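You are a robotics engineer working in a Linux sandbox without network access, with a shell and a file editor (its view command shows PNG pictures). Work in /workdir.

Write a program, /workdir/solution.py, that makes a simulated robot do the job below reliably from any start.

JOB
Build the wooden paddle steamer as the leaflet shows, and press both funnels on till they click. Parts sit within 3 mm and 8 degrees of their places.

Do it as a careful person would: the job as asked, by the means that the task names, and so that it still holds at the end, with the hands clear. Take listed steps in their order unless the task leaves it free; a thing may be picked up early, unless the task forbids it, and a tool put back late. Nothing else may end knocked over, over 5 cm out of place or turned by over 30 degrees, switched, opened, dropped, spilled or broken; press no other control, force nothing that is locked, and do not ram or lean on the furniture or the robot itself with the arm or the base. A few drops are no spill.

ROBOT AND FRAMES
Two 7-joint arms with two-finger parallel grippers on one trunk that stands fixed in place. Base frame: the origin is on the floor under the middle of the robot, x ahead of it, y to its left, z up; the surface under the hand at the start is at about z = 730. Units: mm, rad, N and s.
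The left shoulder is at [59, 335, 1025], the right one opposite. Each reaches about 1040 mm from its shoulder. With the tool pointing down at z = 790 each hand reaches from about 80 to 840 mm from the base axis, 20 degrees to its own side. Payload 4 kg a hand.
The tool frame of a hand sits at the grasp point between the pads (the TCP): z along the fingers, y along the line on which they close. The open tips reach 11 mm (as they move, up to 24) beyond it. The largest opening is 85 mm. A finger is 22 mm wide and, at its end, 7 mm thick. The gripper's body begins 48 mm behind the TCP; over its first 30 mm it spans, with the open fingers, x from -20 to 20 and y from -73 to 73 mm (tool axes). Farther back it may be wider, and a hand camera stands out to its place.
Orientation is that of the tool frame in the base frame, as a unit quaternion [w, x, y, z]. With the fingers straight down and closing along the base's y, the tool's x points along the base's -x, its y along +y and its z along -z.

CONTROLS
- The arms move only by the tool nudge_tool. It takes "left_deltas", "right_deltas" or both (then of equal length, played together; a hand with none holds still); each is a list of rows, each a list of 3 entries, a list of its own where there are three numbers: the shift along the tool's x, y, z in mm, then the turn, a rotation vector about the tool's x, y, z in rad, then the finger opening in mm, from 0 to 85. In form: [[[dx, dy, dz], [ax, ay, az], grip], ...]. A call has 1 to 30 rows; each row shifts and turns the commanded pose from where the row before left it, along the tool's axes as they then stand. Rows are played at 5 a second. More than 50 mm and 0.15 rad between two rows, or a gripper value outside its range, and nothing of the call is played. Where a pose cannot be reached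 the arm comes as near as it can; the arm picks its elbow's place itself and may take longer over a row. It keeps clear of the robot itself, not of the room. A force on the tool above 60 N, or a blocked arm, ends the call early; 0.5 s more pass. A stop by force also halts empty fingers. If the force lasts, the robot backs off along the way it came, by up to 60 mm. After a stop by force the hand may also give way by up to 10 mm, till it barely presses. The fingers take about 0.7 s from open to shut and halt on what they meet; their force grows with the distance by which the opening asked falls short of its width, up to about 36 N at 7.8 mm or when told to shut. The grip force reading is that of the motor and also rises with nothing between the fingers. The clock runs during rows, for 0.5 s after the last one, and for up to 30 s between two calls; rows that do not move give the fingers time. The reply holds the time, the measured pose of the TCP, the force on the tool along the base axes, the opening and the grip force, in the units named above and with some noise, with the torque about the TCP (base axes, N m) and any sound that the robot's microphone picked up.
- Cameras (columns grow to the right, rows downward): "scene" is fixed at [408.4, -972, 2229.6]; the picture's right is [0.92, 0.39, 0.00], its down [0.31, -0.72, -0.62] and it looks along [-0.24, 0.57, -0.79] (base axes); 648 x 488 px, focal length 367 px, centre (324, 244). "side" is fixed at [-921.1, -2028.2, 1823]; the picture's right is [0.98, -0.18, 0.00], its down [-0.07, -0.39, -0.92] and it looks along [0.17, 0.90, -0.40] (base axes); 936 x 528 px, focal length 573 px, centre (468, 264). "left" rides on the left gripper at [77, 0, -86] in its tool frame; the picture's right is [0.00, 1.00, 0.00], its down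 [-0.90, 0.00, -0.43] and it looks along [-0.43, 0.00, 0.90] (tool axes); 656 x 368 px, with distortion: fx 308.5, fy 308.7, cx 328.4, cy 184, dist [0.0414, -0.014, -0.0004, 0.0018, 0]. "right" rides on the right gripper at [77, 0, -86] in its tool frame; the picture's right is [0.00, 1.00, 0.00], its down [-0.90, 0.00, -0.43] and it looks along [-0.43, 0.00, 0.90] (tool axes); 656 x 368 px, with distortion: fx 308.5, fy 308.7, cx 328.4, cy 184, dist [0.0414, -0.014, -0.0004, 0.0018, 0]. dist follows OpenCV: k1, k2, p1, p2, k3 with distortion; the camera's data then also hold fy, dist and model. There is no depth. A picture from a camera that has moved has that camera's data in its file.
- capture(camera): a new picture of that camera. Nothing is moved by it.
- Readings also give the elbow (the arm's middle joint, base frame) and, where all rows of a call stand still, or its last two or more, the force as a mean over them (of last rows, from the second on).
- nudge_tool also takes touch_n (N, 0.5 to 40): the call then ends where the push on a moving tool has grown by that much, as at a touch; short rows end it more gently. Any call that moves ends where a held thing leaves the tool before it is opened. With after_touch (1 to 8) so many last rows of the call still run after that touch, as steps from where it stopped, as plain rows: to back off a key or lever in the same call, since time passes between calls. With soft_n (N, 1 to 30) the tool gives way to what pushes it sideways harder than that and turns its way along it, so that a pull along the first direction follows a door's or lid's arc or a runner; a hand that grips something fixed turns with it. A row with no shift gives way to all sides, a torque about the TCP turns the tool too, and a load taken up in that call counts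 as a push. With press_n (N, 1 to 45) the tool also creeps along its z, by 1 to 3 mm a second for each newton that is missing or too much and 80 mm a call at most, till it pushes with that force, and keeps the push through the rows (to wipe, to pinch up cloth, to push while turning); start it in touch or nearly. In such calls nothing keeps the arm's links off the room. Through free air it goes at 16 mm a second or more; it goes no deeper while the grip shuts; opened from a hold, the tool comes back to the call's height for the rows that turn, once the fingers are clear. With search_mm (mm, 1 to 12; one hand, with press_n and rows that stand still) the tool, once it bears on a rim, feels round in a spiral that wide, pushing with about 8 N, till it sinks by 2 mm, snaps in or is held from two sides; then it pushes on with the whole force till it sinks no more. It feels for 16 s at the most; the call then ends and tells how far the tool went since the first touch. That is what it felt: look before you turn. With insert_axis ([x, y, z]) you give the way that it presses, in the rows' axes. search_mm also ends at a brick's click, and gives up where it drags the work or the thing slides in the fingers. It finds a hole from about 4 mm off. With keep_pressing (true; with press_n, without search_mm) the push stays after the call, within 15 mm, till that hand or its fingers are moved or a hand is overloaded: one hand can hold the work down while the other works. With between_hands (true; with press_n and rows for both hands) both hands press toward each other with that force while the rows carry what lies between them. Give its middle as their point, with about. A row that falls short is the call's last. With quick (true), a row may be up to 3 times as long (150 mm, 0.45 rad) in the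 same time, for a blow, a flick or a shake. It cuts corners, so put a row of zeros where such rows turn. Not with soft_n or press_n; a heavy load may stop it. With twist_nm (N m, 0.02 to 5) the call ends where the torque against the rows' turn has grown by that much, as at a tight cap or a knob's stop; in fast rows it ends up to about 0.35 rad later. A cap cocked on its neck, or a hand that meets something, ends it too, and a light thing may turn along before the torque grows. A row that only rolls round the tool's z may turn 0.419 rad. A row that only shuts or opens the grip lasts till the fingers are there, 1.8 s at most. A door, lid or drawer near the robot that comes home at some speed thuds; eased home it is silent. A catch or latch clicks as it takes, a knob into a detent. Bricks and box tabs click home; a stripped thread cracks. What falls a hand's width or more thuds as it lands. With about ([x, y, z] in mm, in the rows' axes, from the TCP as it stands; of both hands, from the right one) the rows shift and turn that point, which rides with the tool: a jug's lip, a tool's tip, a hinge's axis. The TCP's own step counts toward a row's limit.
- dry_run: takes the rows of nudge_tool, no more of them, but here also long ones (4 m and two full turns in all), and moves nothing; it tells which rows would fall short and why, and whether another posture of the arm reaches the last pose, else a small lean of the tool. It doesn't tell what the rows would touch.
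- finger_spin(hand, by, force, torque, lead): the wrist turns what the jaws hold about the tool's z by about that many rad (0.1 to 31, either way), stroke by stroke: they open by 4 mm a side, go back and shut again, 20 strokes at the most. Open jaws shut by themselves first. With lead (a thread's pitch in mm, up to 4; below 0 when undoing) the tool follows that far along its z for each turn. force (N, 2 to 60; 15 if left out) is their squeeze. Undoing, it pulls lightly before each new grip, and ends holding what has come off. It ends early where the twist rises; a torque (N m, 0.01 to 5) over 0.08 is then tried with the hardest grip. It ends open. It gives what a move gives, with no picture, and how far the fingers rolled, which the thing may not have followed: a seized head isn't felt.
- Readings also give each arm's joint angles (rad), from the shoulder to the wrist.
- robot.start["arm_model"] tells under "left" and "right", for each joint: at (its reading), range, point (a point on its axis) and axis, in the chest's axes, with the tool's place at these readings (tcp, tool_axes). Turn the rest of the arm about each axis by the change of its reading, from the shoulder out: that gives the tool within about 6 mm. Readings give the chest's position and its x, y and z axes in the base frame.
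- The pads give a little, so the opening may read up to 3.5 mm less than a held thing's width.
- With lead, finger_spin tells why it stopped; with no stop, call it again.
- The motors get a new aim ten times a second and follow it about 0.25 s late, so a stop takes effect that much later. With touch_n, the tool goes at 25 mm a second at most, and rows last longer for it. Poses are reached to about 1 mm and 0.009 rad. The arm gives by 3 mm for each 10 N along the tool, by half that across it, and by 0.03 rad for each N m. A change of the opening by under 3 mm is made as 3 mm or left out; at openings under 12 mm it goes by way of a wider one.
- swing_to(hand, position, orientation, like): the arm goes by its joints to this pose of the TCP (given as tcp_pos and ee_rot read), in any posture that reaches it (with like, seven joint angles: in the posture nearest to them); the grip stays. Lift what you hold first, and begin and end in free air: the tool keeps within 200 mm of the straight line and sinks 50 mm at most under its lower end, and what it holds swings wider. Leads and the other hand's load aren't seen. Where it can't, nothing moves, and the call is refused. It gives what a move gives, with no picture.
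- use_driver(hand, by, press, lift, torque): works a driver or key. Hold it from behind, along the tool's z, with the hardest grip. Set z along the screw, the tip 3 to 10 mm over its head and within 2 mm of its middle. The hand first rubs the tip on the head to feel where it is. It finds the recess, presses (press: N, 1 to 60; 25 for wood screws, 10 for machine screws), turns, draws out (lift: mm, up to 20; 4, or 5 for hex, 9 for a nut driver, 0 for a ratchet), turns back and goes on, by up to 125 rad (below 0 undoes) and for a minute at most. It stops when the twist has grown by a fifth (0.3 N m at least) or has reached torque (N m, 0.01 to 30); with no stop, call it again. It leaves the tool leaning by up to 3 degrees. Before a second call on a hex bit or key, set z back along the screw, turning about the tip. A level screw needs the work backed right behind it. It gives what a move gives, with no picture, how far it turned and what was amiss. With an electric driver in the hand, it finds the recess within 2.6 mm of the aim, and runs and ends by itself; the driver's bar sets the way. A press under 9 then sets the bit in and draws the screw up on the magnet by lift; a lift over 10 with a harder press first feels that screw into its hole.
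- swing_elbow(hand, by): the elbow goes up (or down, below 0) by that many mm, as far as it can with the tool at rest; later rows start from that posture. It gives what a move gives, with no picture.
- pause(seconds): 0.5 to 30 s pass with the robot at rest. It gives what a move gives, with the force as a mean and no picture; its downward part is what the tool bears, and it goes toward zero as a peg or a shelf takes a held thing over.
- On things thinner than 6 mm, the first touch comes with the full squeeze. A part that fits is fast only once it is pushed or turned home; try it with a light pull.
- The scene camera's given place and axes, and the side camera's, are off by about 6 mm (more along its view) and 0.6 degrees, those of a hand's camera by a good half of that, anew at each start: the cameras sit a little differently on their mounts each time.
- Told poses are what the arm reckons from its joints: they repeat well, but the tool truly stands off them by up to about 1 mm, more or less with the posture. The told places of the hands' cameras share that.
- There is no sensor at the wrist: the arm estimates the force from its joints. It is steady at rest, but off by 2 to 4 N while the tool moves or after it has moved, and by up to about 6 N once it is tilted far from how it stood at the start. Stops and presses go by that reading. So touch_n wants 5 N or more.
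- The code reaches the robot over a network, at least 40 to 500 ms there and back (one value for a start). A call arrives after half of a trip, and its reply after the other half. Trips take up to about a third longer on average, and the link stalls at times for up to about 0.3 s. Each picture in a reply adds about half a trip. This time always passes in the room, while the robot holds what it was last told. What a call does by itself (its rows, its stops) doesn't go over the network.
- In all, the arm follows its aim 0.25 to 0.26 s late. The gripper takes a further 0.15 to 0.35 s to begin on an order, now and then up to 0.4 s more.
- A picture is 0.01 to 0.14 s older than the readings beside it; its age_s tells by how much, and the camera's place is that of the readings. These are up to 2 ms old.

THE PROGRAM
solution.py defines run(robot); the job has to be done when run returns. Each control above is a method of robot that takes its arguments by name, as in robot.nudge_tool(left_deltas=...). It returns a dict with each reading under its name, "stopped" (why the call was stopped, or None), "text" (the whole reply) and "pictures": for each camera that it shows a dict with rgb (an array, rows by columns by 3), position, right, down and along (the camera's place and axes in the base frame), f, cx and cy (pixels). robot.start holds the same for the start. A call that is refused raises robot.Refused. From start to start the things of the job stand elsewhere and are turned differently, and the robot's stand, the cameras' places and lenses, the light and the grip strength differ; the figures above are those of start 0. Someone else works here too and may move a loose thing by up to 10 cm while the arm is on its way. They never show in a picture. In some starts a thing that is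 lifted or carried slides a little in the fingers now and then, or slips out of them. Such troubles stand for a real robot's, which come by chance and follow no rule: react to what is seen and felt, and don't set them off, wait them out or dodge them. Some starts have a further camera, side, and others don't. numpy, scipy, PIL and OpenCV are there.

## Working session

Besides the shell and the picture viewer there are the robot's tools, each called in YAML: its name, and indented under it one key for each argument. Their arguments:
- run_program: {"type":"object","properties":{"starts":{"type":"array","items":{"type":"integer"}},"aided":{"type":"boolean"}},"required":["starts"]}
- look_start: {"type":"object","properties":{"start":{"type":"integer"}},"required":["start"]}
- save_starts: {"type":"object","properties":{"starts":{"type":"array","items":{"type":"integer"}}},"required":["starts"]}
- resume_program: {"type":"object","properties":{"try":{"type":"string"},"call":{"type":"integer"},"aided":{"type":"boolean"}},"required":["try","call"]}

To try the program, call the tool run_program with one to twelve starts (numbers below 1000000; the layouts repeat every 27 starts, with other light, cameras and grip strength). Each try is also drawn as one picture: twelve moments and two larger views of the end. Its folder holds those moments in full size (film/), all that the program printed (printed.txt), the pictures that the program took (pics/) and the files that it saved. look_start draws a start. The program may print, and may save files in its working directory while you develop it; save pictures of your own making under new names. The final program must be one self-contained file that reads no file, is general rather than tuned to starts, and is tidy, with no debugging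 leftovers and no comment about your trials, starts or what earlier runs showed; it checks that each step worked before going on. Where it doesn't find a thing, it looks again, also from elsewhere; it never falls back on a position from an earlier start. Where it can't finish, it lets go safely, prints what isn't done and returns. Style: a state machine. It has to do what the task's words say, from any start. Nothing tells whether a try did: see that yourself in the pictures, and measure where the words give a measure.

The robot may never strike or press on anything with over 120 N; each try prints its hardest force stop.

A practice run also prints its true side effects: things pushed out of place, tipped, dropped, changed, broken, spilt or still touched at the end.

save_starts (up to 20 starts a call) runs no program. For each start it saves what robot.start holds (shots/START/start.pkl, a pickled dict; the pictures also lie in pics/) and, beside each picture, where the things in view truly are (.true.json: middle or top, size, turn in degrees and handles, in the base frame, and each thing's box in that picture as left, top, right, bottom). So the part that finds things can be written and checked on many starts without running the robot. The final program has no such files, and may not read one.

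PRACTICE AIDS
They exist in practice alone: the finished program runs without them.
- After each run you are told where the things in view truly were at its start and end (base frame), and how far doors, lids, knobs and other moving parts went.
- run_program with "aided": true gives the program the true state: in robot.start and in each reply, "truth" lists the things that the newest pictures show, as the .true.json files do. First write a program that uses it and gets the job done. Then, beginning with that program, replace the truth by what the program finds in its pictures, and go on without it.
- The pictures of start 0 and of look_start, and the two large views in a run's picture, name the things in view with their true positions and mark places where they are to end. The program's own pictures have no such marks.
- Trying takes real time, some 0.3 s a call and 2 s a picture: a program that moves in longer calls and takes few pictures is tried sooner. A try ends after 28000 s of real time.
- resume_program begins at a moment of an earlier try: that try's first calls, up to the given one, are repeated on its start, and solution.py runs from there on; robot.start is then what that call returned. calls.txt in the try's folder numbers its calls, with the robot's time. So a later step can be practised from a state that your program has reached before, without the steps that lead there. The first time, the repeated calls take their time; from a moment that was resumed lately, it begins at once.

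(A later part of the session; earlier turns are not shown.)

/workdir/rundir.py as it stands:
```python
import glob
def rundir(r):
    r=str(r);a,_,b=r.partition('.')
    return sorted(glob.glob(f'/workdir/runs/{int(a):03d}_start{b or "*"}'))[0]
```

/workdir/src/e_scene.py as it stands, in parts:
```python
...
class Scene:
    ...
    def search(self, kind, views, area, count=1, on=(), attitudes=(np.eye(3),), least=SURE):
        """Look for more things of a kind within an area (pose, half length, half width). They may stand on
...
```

run_program:
  starts: [1,2,3,4,5,6]

```text
start 1: the program ran to its end; ended at 339 s after 203 calls; force stops 0; side effects: none; picture: runs/014_start1/film.png
truly, at the start (base frame, mm): steamer hull middle [608.0, -31.0, 796.0], turned -93.0 degrees; saloon block middle [752.0, -156.0, 754.0], turned -90.0 degrees; sun deck middle [763.0, 78.0, 744.0], turned -95.0 degrees; wheelhouse middle [750.0, -304.0, 755.0], turned -81.0 degrees; paddle box middle [581.0, 250.0, 758.0], turned -85.0 degrees; paddle box middle [549.0, -314.0, 758.0], turned -103.0 degrees; lifeboat middle [641.0, 242.0, 748.0], turned -99.0 degrees; capstan middle [610.0, -302.0, 749.0], turned -93.0 degrees; mast middle [713.0, 287.0, 806.0], turned -93.0 degrees; flagstaff middle [702.0, 231.0, 785.0], turned -3.0 degrees; steamer funnel middle [781.0, 226.0, 770.0], turned -93.0 degrees; steamer funnel middle [675.0, -300.0, 770.0], turned -93.0 degrees; mast holder middle [712.0, 259.0, 750.0], turned -93.0 degrees; steamer project board middle [663.0, -34.0, 734.0], turned -93.0 degrees
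truly, at the end (base frame, mm): steamer hull middle [608.0, -31.0, 796.0], turned -93.0 degrees; saloon block middle [608.0, -34.0, 806.0], turned -93.0 degrees; sun deck middle [608.0, -35.0, 826.0], turned -93.0 degrees; wheelhouse middle [606.0, -83.0, 847.0], turned -93.0 degrees; paddle box middle [666.0, -34.0, 810.0], turned 88.0 degrees; paddle box middle [521.0, -311.0, 750.0], turned -102.0 degrees; lifeboat middle [641.0, 242.0, 748.0], turned -99.0 degrees; capstan middle [610.0, -302.0, 749.0], turned -93.0 degrees; mast middle [713.0, 287.0, 806.0], turned -93.0 degrees; flagstaff middle [702.0, 231.0, 785.0], turned -3.0 degrees; steamer funnel middle [609.0, -15.0, 862.0], turned -67.0 degrees; steamer funnel middle [611.0, 27.0, 862.0], turned -96.0 degrees; steamer project board middle [663.0, -34.0, 734.0], turned -93.0 degrees; mast holder middle [712.0, 259.0, 750.0], turned -93.0 degrees
[155 274s] TROUBLE carry the part slipped out of the fingers (584.8 -247.4 830.6|-177.7 16.1 12.2)
[167 287s] TROUBLE approach the paddle box is not where it was (588.4 250.8 808.1|178.8 7.9 -12.4)
[190 322s] TROUBLE choose no grip was found (662.3 -33.3 860.0|3.6 172.2 -0.3)
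[195 332s] TROUBLE choose no grip was found (600.3 -33.7 944.4|-173.2 0.4 -48.7)
[199 335s] TROUBLE choose no grip was found (539.0 -34.4 945.3|173.3 0.4 48.2)
[203 338s] TROUBLE choose no grip was found (477.7 -33.5 944.7|-173.1 0.5 -48.8)
[203 338s] END cpu 51

start 2: the program ran to its end; ended at 297 s after 155 calls; force stops 0; side effects: ps house is still touched; picture: runs/014_start2/film.png
truly, at the start (base frame, mm): steamer hull middle [607.0, 81.0, 796.0], turned -82.0 degrees; saloon block middle [772.0, -15.0, 754.0], turned -79.0 degrees; sun deck middle [739.0, 218.0, 744.0], turned -84.0 degrees; wheelhouse middle [797.0, -160.0, 755.0], turned -70.0 degrees; paddle box middle [529.0, 353.0, 758.0], turned -74.0 degrees; paddle box middle [601.0, -207.0, 758.0], turned -92.0 degrees; lifeboat middle [589.0, 356.0, 748.0], turned -88.0 degrees; capstan middle [659.0, -184.0, 749.0], turned -82.0 degrees; mast middle [651.0, 414.0, 806.0], turned -82.0 degrees; flagstaff middle [651.0, 357.0, 785.0], turned 8.0 degrees; steamer funnel middle [729.0, 366.0, 770.0], turned -82.0 degrees; steamer funnel middle [722.0, -170.0, 770.0], turned -82.0 degrees; mast holder middle [655.0, 386.0, 750.0], turned -82.0 degrees
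truly, at the end (base frame, mm): steamer hull middle [608.0, 82.0, 796.0], turned -82.0 degrees; saloon block middle [608.0, 79.0, 806.0], turned -82.0 degrees; sun deck middle [608.0, 79.0, 826.0], turned -82.0 degrees; wheelhouse middle [613.0, 31.0, 855.0], turned -82.0 degrees; paddle box middle [529.0, 353.0, 758.0], turned -74.0 degrees; paddle box middle [601.0, -207.0, 758.0], turned -92.0 degrees; lifeboat middle [589.0, 356.0, 748.0], turned -88.0 degrees; capstan middle [659.0, -184.0, 749.0], turned -82.0 degrees; mast middle [651.0, 414.0, 806.0], turned -82.0 degrees; flagstaff middle [651.0, 357.0, 785.0], turned 8.0 degrees; steamer funnel middle [600.0, 139.0, 862.0], turned -92.0 degrees; steamer funnel middle [605.0, 98.0, 862.0], turned -73.0 degrees; steamer project board middle [661.0, 89.0, 734.0], turned -82.0 degrees; paddle steamer leaflet middle [939.0, 115.0, 863.0], turned -82.0 degrees; mast holder middle [655.0, 386.0, 750.0], turned -82.0 degrees
[155 297s] TROUBLE insert the wheelhouse does not go onto its pins (601.1 30.2 886.3|-177.0 -12.2 -27.6)
[155 297s] END cpu 42

start 3: the program ran to its end; ended at 554 s after 282 calls; force stops 0; side effects: ps staff is still touched; picture: runs/014_start3/film.png
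truly, at the start (base frame, mm): steamer hull middle [616.0, -26.0, 796.0], turned -93.0 degrees; saloon block middle [761.0, -151.0, 754.0], turned -90.0 degrees; sun deck middle [771.0, 84.0, 744.0], turned -95.0 degrees; wheelhouse middle [759.0, -298.0, 755.0], turned -81.0 degrees; paddle box middle [589.0, 255.0, 758.0], turned -85.0 degrees; paddle box middle [558.0, -309.0, 758.0], turned -103.0 degrees; lifeboat middle [649.0, 248.0, 748.0], turned -99.0 degrees; capstan middle [618.0, -297.0, 749.0], turned -93.0 degrees; mast middle [721.0, 292.0, 806.0], turned -93.0 degrees; flagstaff middle [710.0, 237.0, 785.0], turned -3.0 degrees; steamer funnel middle [788.0, 231.0, 770.0], turned -93.0 degrees; steamer funnel middle [684.0, -295.0, 770.0], turned -93.0 degrees; steamer project board middle [671.0, -29.0, 734.0], turned -93.0 degrees; mast holder middle [720.0, 264.0, 750.0], turned -93.0 degrees
truly, at the end (base frame, mm): steamer hull middle [617.0, -26.0, 796.0], turned -93.0 degrees; saloon block middle [616.0, -29.0, 806.0], turned -93.0 degrees; sun deck middle [617.0, -29.0, 826.0], turned -93.0 degrees; wheelhouse middle [614.0, -78.0, 847.0], turned -92.0 degrees; paddle box middle [559.0, -23.0, 810.0], turned -93.0 degrees; paddle box middle [674.0, -29.0, 810.0], turned 87.0 degrees; lifeboat middle [622.0, 99.0, 800.0], turned 87.0 degrees; mast middle [611.0, -146.0, 836.0], turned -95.0 degrees; flagstaff middle [626.0, 167.0, 822.0], turned -83.0 degrees; steamer funnel middle [617.0, -10.0, 862.0], turned -64.0 degrees; steamer funnel middle [619.0, 32.0, 862.0], turned -96.0 degrees; mast holder middle [720.0, 265.0, 750.0], turned -92.0 degrees; steamer project board middle [671.0, -29.0, 734.0], turned -93.0 degrees; paddle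 steamer leaflet middle [947.0, -48.0, 863.0], turned -93.0 degrees
[161 322s] TROUBLE approach the paddle box is not where it was (589.5 252.8 809.1|-179.1 -8.6 -12.6)
[282 554s] TROUBLE insert the flagstaff does not go onto its pins (625.7 155.2 823.6|-96.5 143.7 6.4)
[282 554s] END cpu 58

start 4: the program ran to its end; ended at 518 s after 278 calls; force stops 0; side effects: none; picture: runs/014_start4/film.png
truly, at the start (base frame, mm): steamer hull middle [618.0, 35.0, 796.0], turned -86.0 degrees; saloon block middle [776.0, -72.0, 754.0], turned -83.0 degrees; sun deck middle [759.0, 163.0, 744.0], turned -88.0 degrees; wheelhouse middle [791.0, -218.0, 755.0], turned -74.0 degrees; paddle box middle [558.0, 312.0, 758.0], turned -78.0 degrees; paddle box middle [593.0, -252.0, 758.0], turned -96.0 degrees; lifeboat middle [619.0, 311.0, 748.0], turned -92.0 degrees; capstan middle [652.0, -233.0, 749.0], turned -86.0 degrees; mast middle [685.0, 364.0, 806.0], turned -86.0 degrees; flagstaff middle [681.0, 307.0, 785.0], turned 4.0 degrees; steamer funnel middle [759.0, 311.0, 770.0], turned -86.0 degrees; steamer funnel middle [716.0, -223.0, 770.0], turned -86.0 degrees; steamer project board middle [673.0, 39.0, 734.0], turned -86.0 degrees; mast holder middle [687.0, 336.0, 750.0], turned -86.0 degrees
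truly, at the end (base frame, mm): steamer hull middle [618.0, 35.0, 796.0], turned -86.0 degrees; saloon block middle [619.0, 33.0, 806.0], turned -86.0 degrees; sun deck middle [619.0, 32.0, 826.0], turned -86.0 degrees; wheelhouse middle [622.0, -17.0, 847.0], turned -86.0 degrees; paddle box middle [676.0, 40.0, 810.0], turned 94.0 degrees; paddle box middle [561.0, 32.0, 810.0], turned -86.0 degrees; lifeboat middle [610.0, 160.0, 800.0], turned 94.0 degrees; capstan middle [630.0, -124.0, 801.0], turned -82.0 degrees; mast middle [627.0, -84.0, 836.0], turned -82.0 degrees; flagstaff middle [540.0, 283.0, 744.0], turned 66.0 degrees; steamer funnel middle [614.0, 93.0, 862.0], turned -83.0 degrees; steamer funnel middle [617.0, 51.0, 862.0], turned -81.0 degrees; mast holder middle [687.0, 336.0, 750.0], turned -86.0 degrees
[278 517s] END cpu 64

start 5: the program ran to its end; ended at 411 s after 262 calls; force stops 0; side effects: none; picture: runs/014_start5/film.png
truly, at the start (base frame, mm): steamer hull middle [614.0, -88.0, 796.0], turned -100.0 degrees; saloon block middle [743.0, -230.0, 754.0], turned -97.0 degrees; sun deck middle [782.0, 2.0, 744.0], turned -102.0 degrees; wheelhouse middle [723.0, -375.0, 755.0], turned -88.0 degrees; paddle box middle [622.0, 195.0, 758.0], turned -92.0 degrees; paddle box middle [522.0, -362.0, 758.0], turned -110.0 degrees; lifeboat middle [680.0, 180.0, 748.0], turned -106.0 degrees; capstan middle [584.0, -357.0, 749.0], turned -100.0 degrees; mast middle [757.0, 215.0, 806.0], turned -100.0 degrees; flagstaff middle [740.0, 161.0, 785.0], turned -10.0 degrees; steamer funnel middle [817.0, 146.0, 770.0], turned -100.0 degrees; steamer funnel middle [649.0, -363.0, 770.0], turned -100.0 degrees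; mast holder middle [753.0, 188.0, 750.0], turned -100.0 degrees; steamer project board middle [669.0, -97.0, 734.0], turned -100.0 degrees
truly, at the end (base frame, mm): steamer hull middle [615.0, -88.0, 796.0], turned -100.0 degrees; saloon block middle [614.0, -91.0, 806.0], turned -100.0 degrees; sun deck middle [614.0, -91.0, 826.0], turned -100.0 degrees; wheelhouse middle [606.0, -139.0, 847.0], turned -100.0 degrees; paddle box middle [558.0, -79.0, 810.0], turned -99.0 degrees; paddle box middle [672.0, -98.0, 810.0], turned -100.0 degrees; lifeboat middle [636.0, 35.0, 800.0], turned 80.0 degrees; mast middle [595.0, -206.0, 836.0], turned -94.0 degrees; flagstaff middle [647.0, 97.0, 815.0], turned -101.0 degrees; steamer funnel middle [617.0, -72.0, 862.0], turned 176.0 degrees; steamer funnel middle [624.0, -31.0, 862.0], turned -94.0 degrees
[262 411s] END cpu 56

start 6: the program ran to its end; ended at 568 s after 316 calls; force stops 0; side effects: none; picture: runs/014_start6/film.png
truly, at the start (base frame, mm): steamer hull middle [613.0, 94.0, 796.0], turned -80.0 degrees; saloon block middle [781.0, 4.0, 754.0], turned -77.0 degrees; sun deck middle [740.0, 236.0, 744.0], turned -82.0 degrees; wheelhouse middle [811.0, -140.0, 755.0], turned -68.0 degrees; paddle box middle [525.0, 363.0, 758.0], turned -72.0 degrees; paddle box middle [618.0, -194.0, 758.0], turned -90.0 degrees; lifeboat middle [585.0, 369.0, 748.0], turned -86.0 degrees; capstan middle [674.0, -169.0, 749.0], turned -80.0 degrees; mast middle [645.0, 428.0, 806.0], turned -80.0 degrees; flagstaff middle [646.0, 372.0, 785.0], turned 10.0 degrees; steamer funnel middle [724.0, 383.0, 770.0], turned -80.0 degrees; steamer funnel middle [738.0, -153.0, 770.0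], turned -80.0 degrees; mast holder middle [650.0, 401.0, 750.0], turned -80.0 degrees
truly, at the end (base frame, mm): steamer hull middle [614.0, 95.0, 796.0], turned -80.0 degrees; saloon block middle [614.0, 92.0, 806.0], turned -80.0 degrees; sun deck middle [614.0, 92.0, 826.0], turned -80.0 degrees; wheelhouse middle [623.0, 44.0, 847.0], turned -81.0 degrees; paddle box middle [660.0, 104.0, 815.0], turned -80.0 degrees; paddle box middle [557.0, 85.0, 810.0], turned -80.0 degrees; lifeboat middle [592.0, 218.0, 800.0], turned 100.0 degrees; capstan middle [642.0, -62.0, 801.0], turned -83.0 degrees; mast middle [635.0, -23.0, 836.0], turned -85.0 degrees; flagstaff middle [718.0, 304.0, 744.0], turned -143.0 degrees; steamer funnel middle [604.0, 152.0, 862.0], turned -87.0 degrees; steamer funnel middle [611.0, 111.0, 862.0], turned -84.0 degrees; mast holder middle [650.0, 401.0, 750.0], turned -80.0 degrees
[40 96s] TROUBLE carry the part slipped out of the fingers (725.9 39.6 848.1|121.7 -98.7 34.5)
[175 315s] TROUBLE approach the paddle box is not where it was (527.5 369.8 811.8|176.2 28.4 -12.0)
[316 568s] END cpu 60
```

```bash
cd /workdir && cat > lg.py <<'EOF'
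import sys,re
from rundir import rundir
a,b=(int(x) for x in sys.argv[2:4]) if len(sys.argv)>2 else (0,10**6)
for l in open(rundir(sys.argv[1])+'/log.txt'):
    m=re.match(r'\[(\d+) ',l)
    if m and a<=int(m[1])<=b and (len(sys.argv)<5 or re.search(sys.argv[4],l)): print(l.rstrip()[:190])
EOF
echo S1; python lg.py 14.1 148 192; echo S2; python lg.py 14.2 118 160
```

```text
S1
[149 265s] close look 0.64 1.0 (-0.7 -0.9 0.0|0.1 0.0 0.6)
[152 269s] at take (-0.7 -0.3 -0.7|0.1 -0.2 0.1) 0.64 1.0 (0.1 0.1 0.0|0.1 0.0 -0.2)
[153 272s] width 76.0 [-0.8  0.2  1.3]
[155 274s] ! ['stopped in row 5 (right hand): the held thing left the tool; the commanded pose is now the measured one']
[155 274s] TROUBLE carry the part slipped out of the fingers (584.8 -247.4 830.6|-177.7 16.1 12.2)
[160 279s]    review hull 0.76 0.56 (-0.1 0.8 0.4|0.0 -0.1 -0.1)
[160 279s]    review capstan 0.73 1.0 (0.7 -0.0 -0.0|-0.0 -0.0 -0.0)
[160 279s] search paddle box [0.26 0.17 0.16 0.14]
[160 279s] == paddle box left 4.8 w 76 pitch -8 [ 0.    4.19 17.36] 85 85
[167 287s] close look 0.0 1.0 (0.0 0.0 0.0|0.0 0.0 0.0)
[167 287s] TROUBLE approach the paddle box is not where it was (588.4 250.8 808.1|178.8 7.9 -12.4)
[171 291s]    review hull 0.65 0.54 (-1.1 -0.7 0.4|0.1 0.1 0.2)
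[171 291s]    review lifeboat 0.68 1.0 (-0.0 0.2 0.1|0.0 0.0 -0.1)
[171 291s]    review mast holder 0.78 0.89 (-0.0 0.5 0.1|-0.1 -0.0 -0.1)
[171 291s]    review mast 0.44 0.58 (0.1 -0.3 0.0|-0.0 -0.0 1.0)
[171 291s]    review flagstaff 0.4 0.96 (1.1 0.2 0.1|-0.0 -0.0 1.1)
[171 291s] search paddle box [0.57 0.25 0.23 0.12 0.1 ]
[171 291s] == paddle box left 4.9 w 76 pitch -8 [ 0.    4.19 17.36] 85 85
[175 295s] close look 0.64 1.0 (0.9 1.2 0.2|0.1 0.0 -0.2)
[178 300s] at take (-0.3 -0.8 0.4|-0.1 -0.4 0.1) 0.59 1.0 (-0.0 0.1 -0.2|0.1 0.1 -0.2)
[179 302s] width 76.0 [1.5 0.8 0.9]
[183 313s] held 0.36 (-0.0 0.1 0.6|-0.0 -0.3 -0.0) 0.36 (-0.0 0.1 0.6|-0.0 -0.5 -0.0)
[183 313s]    hull [0. 0.] (0.0 0.0 0.0|0.0 0.0 0.0) off (0.4 -1.5 32.2|-0.3 -0.1 0.2)
[185 314s] held 0.11 (0.0 0.1 0.6|-0.0 -0.1 -0.0) 0.11 (-0.0 0.1 0.7|-0.0 -0.1 -0.0)
[185 314s]    hull [0. 0.] (0.0 0.0 0.0|0.0 0.0 0.0) off (-0.0 0.3 13.8|0.0 -0.2 -0.3)
[186 317s] insert False [-0.21 -0.59  0.47] [-0.3  0.9  3.7]
[187 318s] push 12 {}  [-1.   1.1 10.6] 808.5
[187 318s] left [-0.21 -0.69  0.07]
[190 322s] verify [0.51 0.56] (-0.3 0.4 0.5|-0.2 -0.6 0.6)
[190 322s] TROUBLE choose no grip was found (662.3 -33.3 860.0|3.6 172.2 -0.3)
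S2
[118 218s] verify [0.62 0.99] (-0.1 -0.3 -1.9|0.3 0.5 -0.0)
[118 218s] == wheelhouse right 1.5 w 40 pitch 8 [ 7.99  0.   50.61] 56 50
[123 223s] close look 0.89 1.0 (-0.5 0.7 0.3|-0.0 -0.1 -0.1)
[126 228s] at take (-0.3 0.0 1.3|0.3 0.1 0.2) 0.76 1.0 (0.0 0.0 0.1|-0.0 -0.1 -0.2)
[127 230s] width 40.0 [-1.5  0.8  1.4]
[130 235s] held 0.39 (0.5 -0.6 0.4|0.1 -0.7 0.0) 0.49 (0.8 -0.3 3.7|-0.0 -7.3 0.0)
[130 235s]    hull [0.66 0.56] (-0.6 1.4 -0.8|0.0 -0.1 0.1) off (6.0 -0.6 36.6|0.0 -7.3 -0.3)
[132 236s] held 0.34 (0.5 -0.5 -0.2|0.2 -0.5 -0.1) 0.49 (1.0 -0.4 2.9|0.0 -7.2 0.0)
[132 236s]    hull [0.71 0.53] (-0.1 -0.0 -0.2|-0.0 -0.0 -0.0) off (-0.4 -0.0 21.7|-0.0 0.2 0.1)
[133 239s] insert True [-0.05 -0.05 13.23] [-1.5  0.2  1.3]
[134 242s] push 12 {}  [-4.2 -1.6 11.4] 895.9
[135 251s] push 10 {'search_mm': 3} t sank and bears again, or is held fro [2.5 2.3 1.8] 888.7
[136 253s] push 12 {}  [-0.7  0.1 10.6] 888.4
[136 253s] left [-4.85 -0.95  5.73]
[137 253s] held 0.34 (0.4 -0.7 -0.2|0.1 -0.6 -0.1) 0.52 (1.2 -0.3 2.7|0.0 -7.5 0.0)
[137 253s]    hull [0.69 0.5 ] (-0.3 0.1 0.3|0.0 -0.1 -0.0) off (3.9 0.5 5.9|-0.5 0.9 -0.0)
[139 255s] held 0.32 (0.3 -0.8 -0.0|0.2 -0.7 -0.1) 0.51 (1.2 -0.3 2.8|0.1 -7.6 0.0)
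[139 255s]    hull [0.7 0.5] (-0.0 0.2 0.0|-0.0 -0.0 0.0) off (4.3 0.5 21.0|-0.4 0.8 -0.0)
[141 256s] held 0.35 (0.3 -0.8 -0.2|0.2 -0.6 -0.1) 0.5 (1.4 -0.3 2.4|0.1 -7.6 0.0)
[141 256s]    hull [0.71 0.51] (-0.1 -0.1 -0.2|0.0 -0.0 0.0) off (-0.1 0.4 21.3|0.1 0.1 -0.0)
[142 260s] insert True [ 0.32  0.22 13.05] [-0.1  1.1  1.7]
[143 262s] push 12 {}  [-3.2 -0.1 11.5] 895.6
[144 279s] push 10 {'search_mm': 3}  [-4.1  1.   6.7] 895.8
[145 282s] push 12 {}  [-3.4  0.8 12. ] 895.3
[145 282s] left [ 3.12  1.82 12.75]
[146 282s] held 0.26 (0.5 -0.5 -0.6|0.1 -0.9 -0.1) 0.56 (2.2 -0.3 1.4|0.0 -8.9 0.0)
[146 282s]    hull [0.67 0.52] (-0.0 0.6 0.2|0.0 -0.0 -0.0) off (-2.7 -1.5 14.1|-0.6 -1.0 -0.7)
[148 283s] held 0.25 (0.4 -0.4 -0.5|0.1 -0.9 -0.0) 0.55 (2.2 -0.3 1.3|0.1 -8.9 0.0)
[148 283s]    hull [0.7  0.52] (0.2 -0.2 -0.1|-0.0 -0.0 -0.0) off (-1.5 1.6 18.1|-0.2 -1.4 -0.7)
[150 284s] held 0.22 (0.3 -0.4 -0.3|0.1 -0.9 -0.0) 0.53 (2.3 -0.3 1.3|0.0 -8.9 0.0)
[150 284s]    hull [0.71 0.51] (-0.2 -0.1 -0.0|-0.0 -0.0 0.0) off (-0.7 -0.8 21.5|-0.2 -0.0 -0.2)
[151 287s] insert True [-0.53  0.11 13.89] [-0.2 -0.1  2.2]
[152 290s] push 12 {}  [-1.9 -1.2 10.6] 894.8
[153 295s] push 10 {'search_mm': 3} t sank and bears again, or is held fro [1.4 0.5 2.3] 886.6
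[154 297s] push 12 {}  [-1.5 -1.5 11.1] 886.3
[154 297s] left [-3.13 -0.29  5.39]
[155 297s] held 0.27 (0.5 -0.4 -0.7|0.1 -1.1 -0.1) 0.54 (2.3 -0.3 1.0|0.0 -8.9 0.0)
[155 297s]    hull [0.68 0.5 ] (0.1 0.1 -0.3|0.0 -0.0 0.0) off (2.6 0.8 5.8|0.6 0.6 -0.2)
[155 297s] TROUBLE insert the wheelhouse does not go onto its pins (601.1 30.2 886.3|-177.0 -12.2 -27.6)
[155 297s] END cpu 42
```

```bash
cd /workdir && echo S3; python lg.py 14.3 240 290; echo S4; python lg.py 14.4 252 290;  echo S6; python lg.py 14.6 283 320
```

```text
S3
[240 455s] held 0.36 (-0.0 -0.4 0.2|-0.6 0.0 -0.1) 0.37 (-0.2 -0.4 0.4|-0.6 0.1 -0.1)
[240 455s]    hull [0.69 0.51] (0.1 -0.0 -0.2|-0.0 0.0 -0.0) off (0.3 0.6 19.4|0.3 0.1 -0.0)
[241 459s] insert False [0.33 0.38 1.31] [-3.9 -0.5  5.9]
[242 460s] push 12 {}  [-4.9  0.5 11. ] 876.8
[242 460s] left [0.53 0.18 1.31]
[245 464s] verify [0.57 1.  ] (-0.1 -0.4 0.4|0.1 0.3 0.3)
[245 464s] == flagstaff left 2.1 w 14 pitch 0 [ 0.    0.   25.89] 30 24
[250 470s] close look 0.4 1.0 (0.4 0.8 0.1|0.1 -0.0 10.8)
[253 477s] at take (-0.2 -0.1 0.5|-0.0 -0.2 -0.1) 0.14 0.84 (0.0 0.0 0.0|0.0 0.0 0.0)
[254 479s] width 13.7 [-0.6  0.3  2.8]
[257 485s] held 0.27 (0.3 -0.2 0.5|-0.2 -0.2 -0.0) 0.34 (1.5 -0.3 0.5|-0.2 -5.0 -0.0)
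[257 485s]    hull [0.59 0.33] (0.7 1.2 0.4|0.0 -0.0 0.4) off (-1.1 1.5 38.4|1.6 4.4 0.1)
[259 487s] held 0.31 (0.2 -0.2 0.6|-0.1 -0.0 -0.0) 0.35 (1.4 -0.3 0.6|-0.2 -4.6 -0.0)
[259 487s]    hull [0.57 0.3 ] (0.8 0.4 0.2|0.0 -0.0 0.1) off (-0.9 0.3 18.8|-0.2 0.0 -0.2)
[260 490s] insert True [-0.59 -0.61 14.32] [-1.3 -0.3  1.5]
[261 493s] push 12 {}  [-4.2  1.1 11.7] 831.0
[262 506s] push 10 {'search_mm': 3}  sank and bears again, or is held from [-0.6 -1.2  1.9] 826.0
[263 509s] push 12 {}  [-4.6  0.6 12.7] 825.8
[263 509s] left [0.31 5.59 9.22]
[264 509s] held 0.35 (0.1 -0.1 -0.0|-0.0 0.0 -0.0) 0.37 (-1.3 -0.1 0.0|-0.0 4.9 -0.0)
[264 509s]    hull [0.63 0.28] (0.1 0.1 0.0|-0.0 -0.0 0.0) off (-4.9 0.9 8.7|2.0 -5.2 -0.2)
[266 511s] held 0.34 (0.1 -0.1 -0.1|-0.1 0.0 -0.0) 0.34 (0.1 -0.1 -0.4|-0.1 0.7 -0.0)
[266 511s]    hull [0.64 0.29] (-0.2 -0.0 0.1|-0.0 -0.0 0.0) off (-5.0 0.6 18.6|1.9 -5.2 -0.3)
[268 513s] held 0.31 (0.1 -0.1 -0.0|-0.1 0.0 -0.0) 0.33 (-0.0 -0.0 -0.2|-0.1 1.0 -0.0)
[268 513s]    hull [0.56 0.29] (-0.0 -0.0 0.2|0.0 0.0 0.0) off (-0.3 0.5 19.1|0.2 -0.2 -0.2)
[269 516s] insert True [-0.51  0.1  12.79] [-1.8  1.7  1.8]
[270 519s] push 12 {}  [-4.5  2.9 12.1] 830.0
[271 532s] push 10 {'search_mm': 3}  sank and bears again, or is held from [-0.9 -0.3  0.9] 825.3
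[272 534s] push 12 {}  [-4.3  0.8 11.1] 825.1
[272 534s] left [0.39 5.7  7.89]
[273 534s] held 0.27 (-0.1 -0.0 -0.3|-0.0 0.1 0.0) 0.32 (-1.9 -0.0 -1.5|0.0 7.1 -0.0)
[273 534s]    hull [0.62 0.26] (0.3 0.3 -0.1|-0.0 -0.0 -0.1) off (-4.9 0.8 9.6|0.6 -6.9 0.6)
[275 536s] held 0.27 (-0.1 -0.0 -0.3|-0.0 0.1 0.0) 0.36 (-1.7 -0.0 -1.1|-0.0 6.9 -0.0)
[275 536s]    hull [0.66 0.27] (-0.4 -0.3 -0.1|-0.0 -0.0 0.0) off (-4.5 0.9 19.8|0.5 -6.8 0.5)
[277 538s] held 0.23 (-0.1 -0.0 -0.3|-0.0 0.1 0.0) 0.33 (-1.8 -0.0 -1.1|0.0 7.6 -0.0)
[277 538s]    hull [0.61 0.27] (-0.1 0.2 0.1|-0.0 -0.0 0.0) off (-0.3 -0.2 18.8|-0.1 -0.7 0.2)
[278 542s] insert True [-0.19 -1.14 13.43] [-1.3 -0.7  2.3]
[279 544s] push 12 {}  [-2.9  0.4 11.9] 829.4
[280 551s] push 10 {'search_mm': 3}  sank and bears again, or is held from [-0.8 -0.1  1.9] 823.8
[281 554s] push 12 {}  [-4.3  1.  11.7] 823.6
[281 554s] left [0.71 3.26 7.63]
[282 554s] held 0.26 (-0.1 0.0 -0.2|-0.0 0.1 0.0) 0.29 (-1.7 -0.0 -5.8|0.0 3.9 -0.0)
[282 554s]    hull [0.56 0.27] (0.1 0.2 0.0|-0.0 -0.0 0.0) off (-4.9 1.5 7.1|2.9 7.1 -0.2)
[282 554s] TROUBLE insert the flagstaff does not go onto its pins (625.7 155.2 823.6|-96.5 143.7 6.4)
[282 554s] END cpu 58
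S4
[255 481s] close look 0.53 0.99 (-1.1 0.0 -0.0|-0.1 0.0 -1.2)
[258 488s] at take (0.4 -0.3 -0.3|-0.0 -0.0 0.2) 0.16 0.87 (0.0 0.0 0.0|0.0 0.0 0.0)
[259 490s] width 13.9 [ 0.5 -0.8  0.6]
[262 495s] held 0.12 (0.1 0.1 0.1|0.1 0.0 -0.0) 0.12 (-0.2 0.1 0.2|0.1 0.8 -0.0)
[262 495s]    hull [0.73 0.3 ] (1.2 -0.4 0.2|-0.0 -0.0 -0.1) off (-1.1 0.2 38.3|0.2 -0.1 0.4)
[264 497s] held 0.1 (0.1 0.1 0.1|0.1 0.1 -0.0) 0.11 (1.8 0.1 12.7|0.1 -6.9 0.0)
[264 497s]    hull [0.62 0.26] (0.6 -0.3 0.3|-0.0 -0.0 -0.2) off (-2.0 -0.9 6.3|-2.1 6.9 0.1)
[266 499s] held 0.15 (0.1 0.2 0.1|0.1 0.1 -0.0) 0.16 (-0.5 0.1 0.5|0.1 1.6 0.0)
[266 499s]    hull [0.59 0.31] (-0.1 -0.2 0.3|-0.0 0.0 -0.0) off (0.5 -0.1 31.0|1.9 -6.6 0.1)
[268 500s] held 0.09 (0.1 0.1 0.2|0.1 0.1 -0.0) 0.12 (1.8 0.0 12.9|0.1 -6.6 0.0)
[268 500s]    hull [0.57 0.26] (0.5 0.2 0.1|0.0 -0.0 0.0) off (-2.4 -0.5 6.5|-2.2 6.2 0.2)
[270 505s] insert False [-0.45  0.29  0.71] [-0.4 -0.5  4. ]
[271 507s] push 12 {}  [-2.8  0.6 12.2] 831.2
[271 507s] left [-0.05  0.29  0.61]
[274 511s] verify [0.01 1.  ] (0.0 0.0 0.0|0.0 0.0 0.0)
[278 517s] END cpu 64
S6
[285 521s] held 0.31 (-0.1 -0.2 0.2|0.4 -0.2 0.0) 0.31 (-0.2 -0.2 0.4|0.4 -0.1 0.0)
[285 521s]    hull [0.35 0.48] (-2.5 -0.3 -1.3|0.0 0.0 0.5) off (-1.0 2.3 41.6|-0.3 -0.2 -0.0)
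[287 523s] held 0.31 (-0.1 -0.2 0.3|0.4 -0.1 -0.0) 0.31 (-0.3 -0.2 0.5|0.4 0.0 -0.0)
[287 523s]    hull [0.38 0.47] (-0.4 -0.8 -0.4|-0.0 0.0 0.3) off (-0.3 0.1 19.6|0.3 0.1 -0.0)
[288 526s] insert False [-0.18 -0.18 -0.23] [-1.6  0.8  4.2]
[289 528s] push 12 {}  [-3.   2.  11.7] 878.1
[289 528s] left [ 0.22 -0.28 -0.23]
[292 531s] verify [0.44 1.  ] (0.4 -0.8 0.5|0.0 -0.1 0.3)
[292 531s] == flagstaff left 2.2 w 14 pitch 0 [ 0.    0.   25.89] 30 24
[297 537s] close look 0.32 0.99 (-0.7 -0.2 -0.1|-0.0 -0.0 -2.6)
[300 544s] at take (-0.9 0.0 1.5|-0.1 -0.3 -0.1) 0.13 0.87 (0.0 0.0 0.0|0.0 0.0 0.0)
[301 545s] width 14.0 [0.7 0.1 2.6]
[304 551s] held 0.06 (-0.0 -0.5 -0.0|-0.2 0.0 -0.0) 0.1 (-1.6 -0.5 5.9|-0.2 6.2 -0.0)
[304 551s]    hull [0.46 0.29] (0.9 -1.1 0.5|-0.0 0.0 -0.0) off (-0.2 1.6 32.4|2.1 -5.8 0.1)
[306 553s] held 0.05 (0.1 -0.5 0.1|-0.2 0.0 -0.0) 0.1 (-0.1 -0.5 12.5|-0.1 5.0 -0.0)
[306 553s]    hull [0.51 0.23] (0.5 -0.4 0.2|-0.0 -0.0 -0.3) off (-0.7 -0.3 12.5|-0.4 1.1 -0.0)
[307 556s] insert False [-0.03 -0.56  2.45] [-0.7  1.3 11.2]
[308 558s] push 12 {}  [-1.3  1.7 12.9] 832.1
[308 558s] left [ 0.27 -0.56  2.45]
[309 559s] push 20 {}  [-1.8  0.7 19. ] 832.1
[312 562s] verify [0.   0.99] (0.0 0.0 0.0|0.0 0.0 0.0)
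[316 568s] END cpu 60
```

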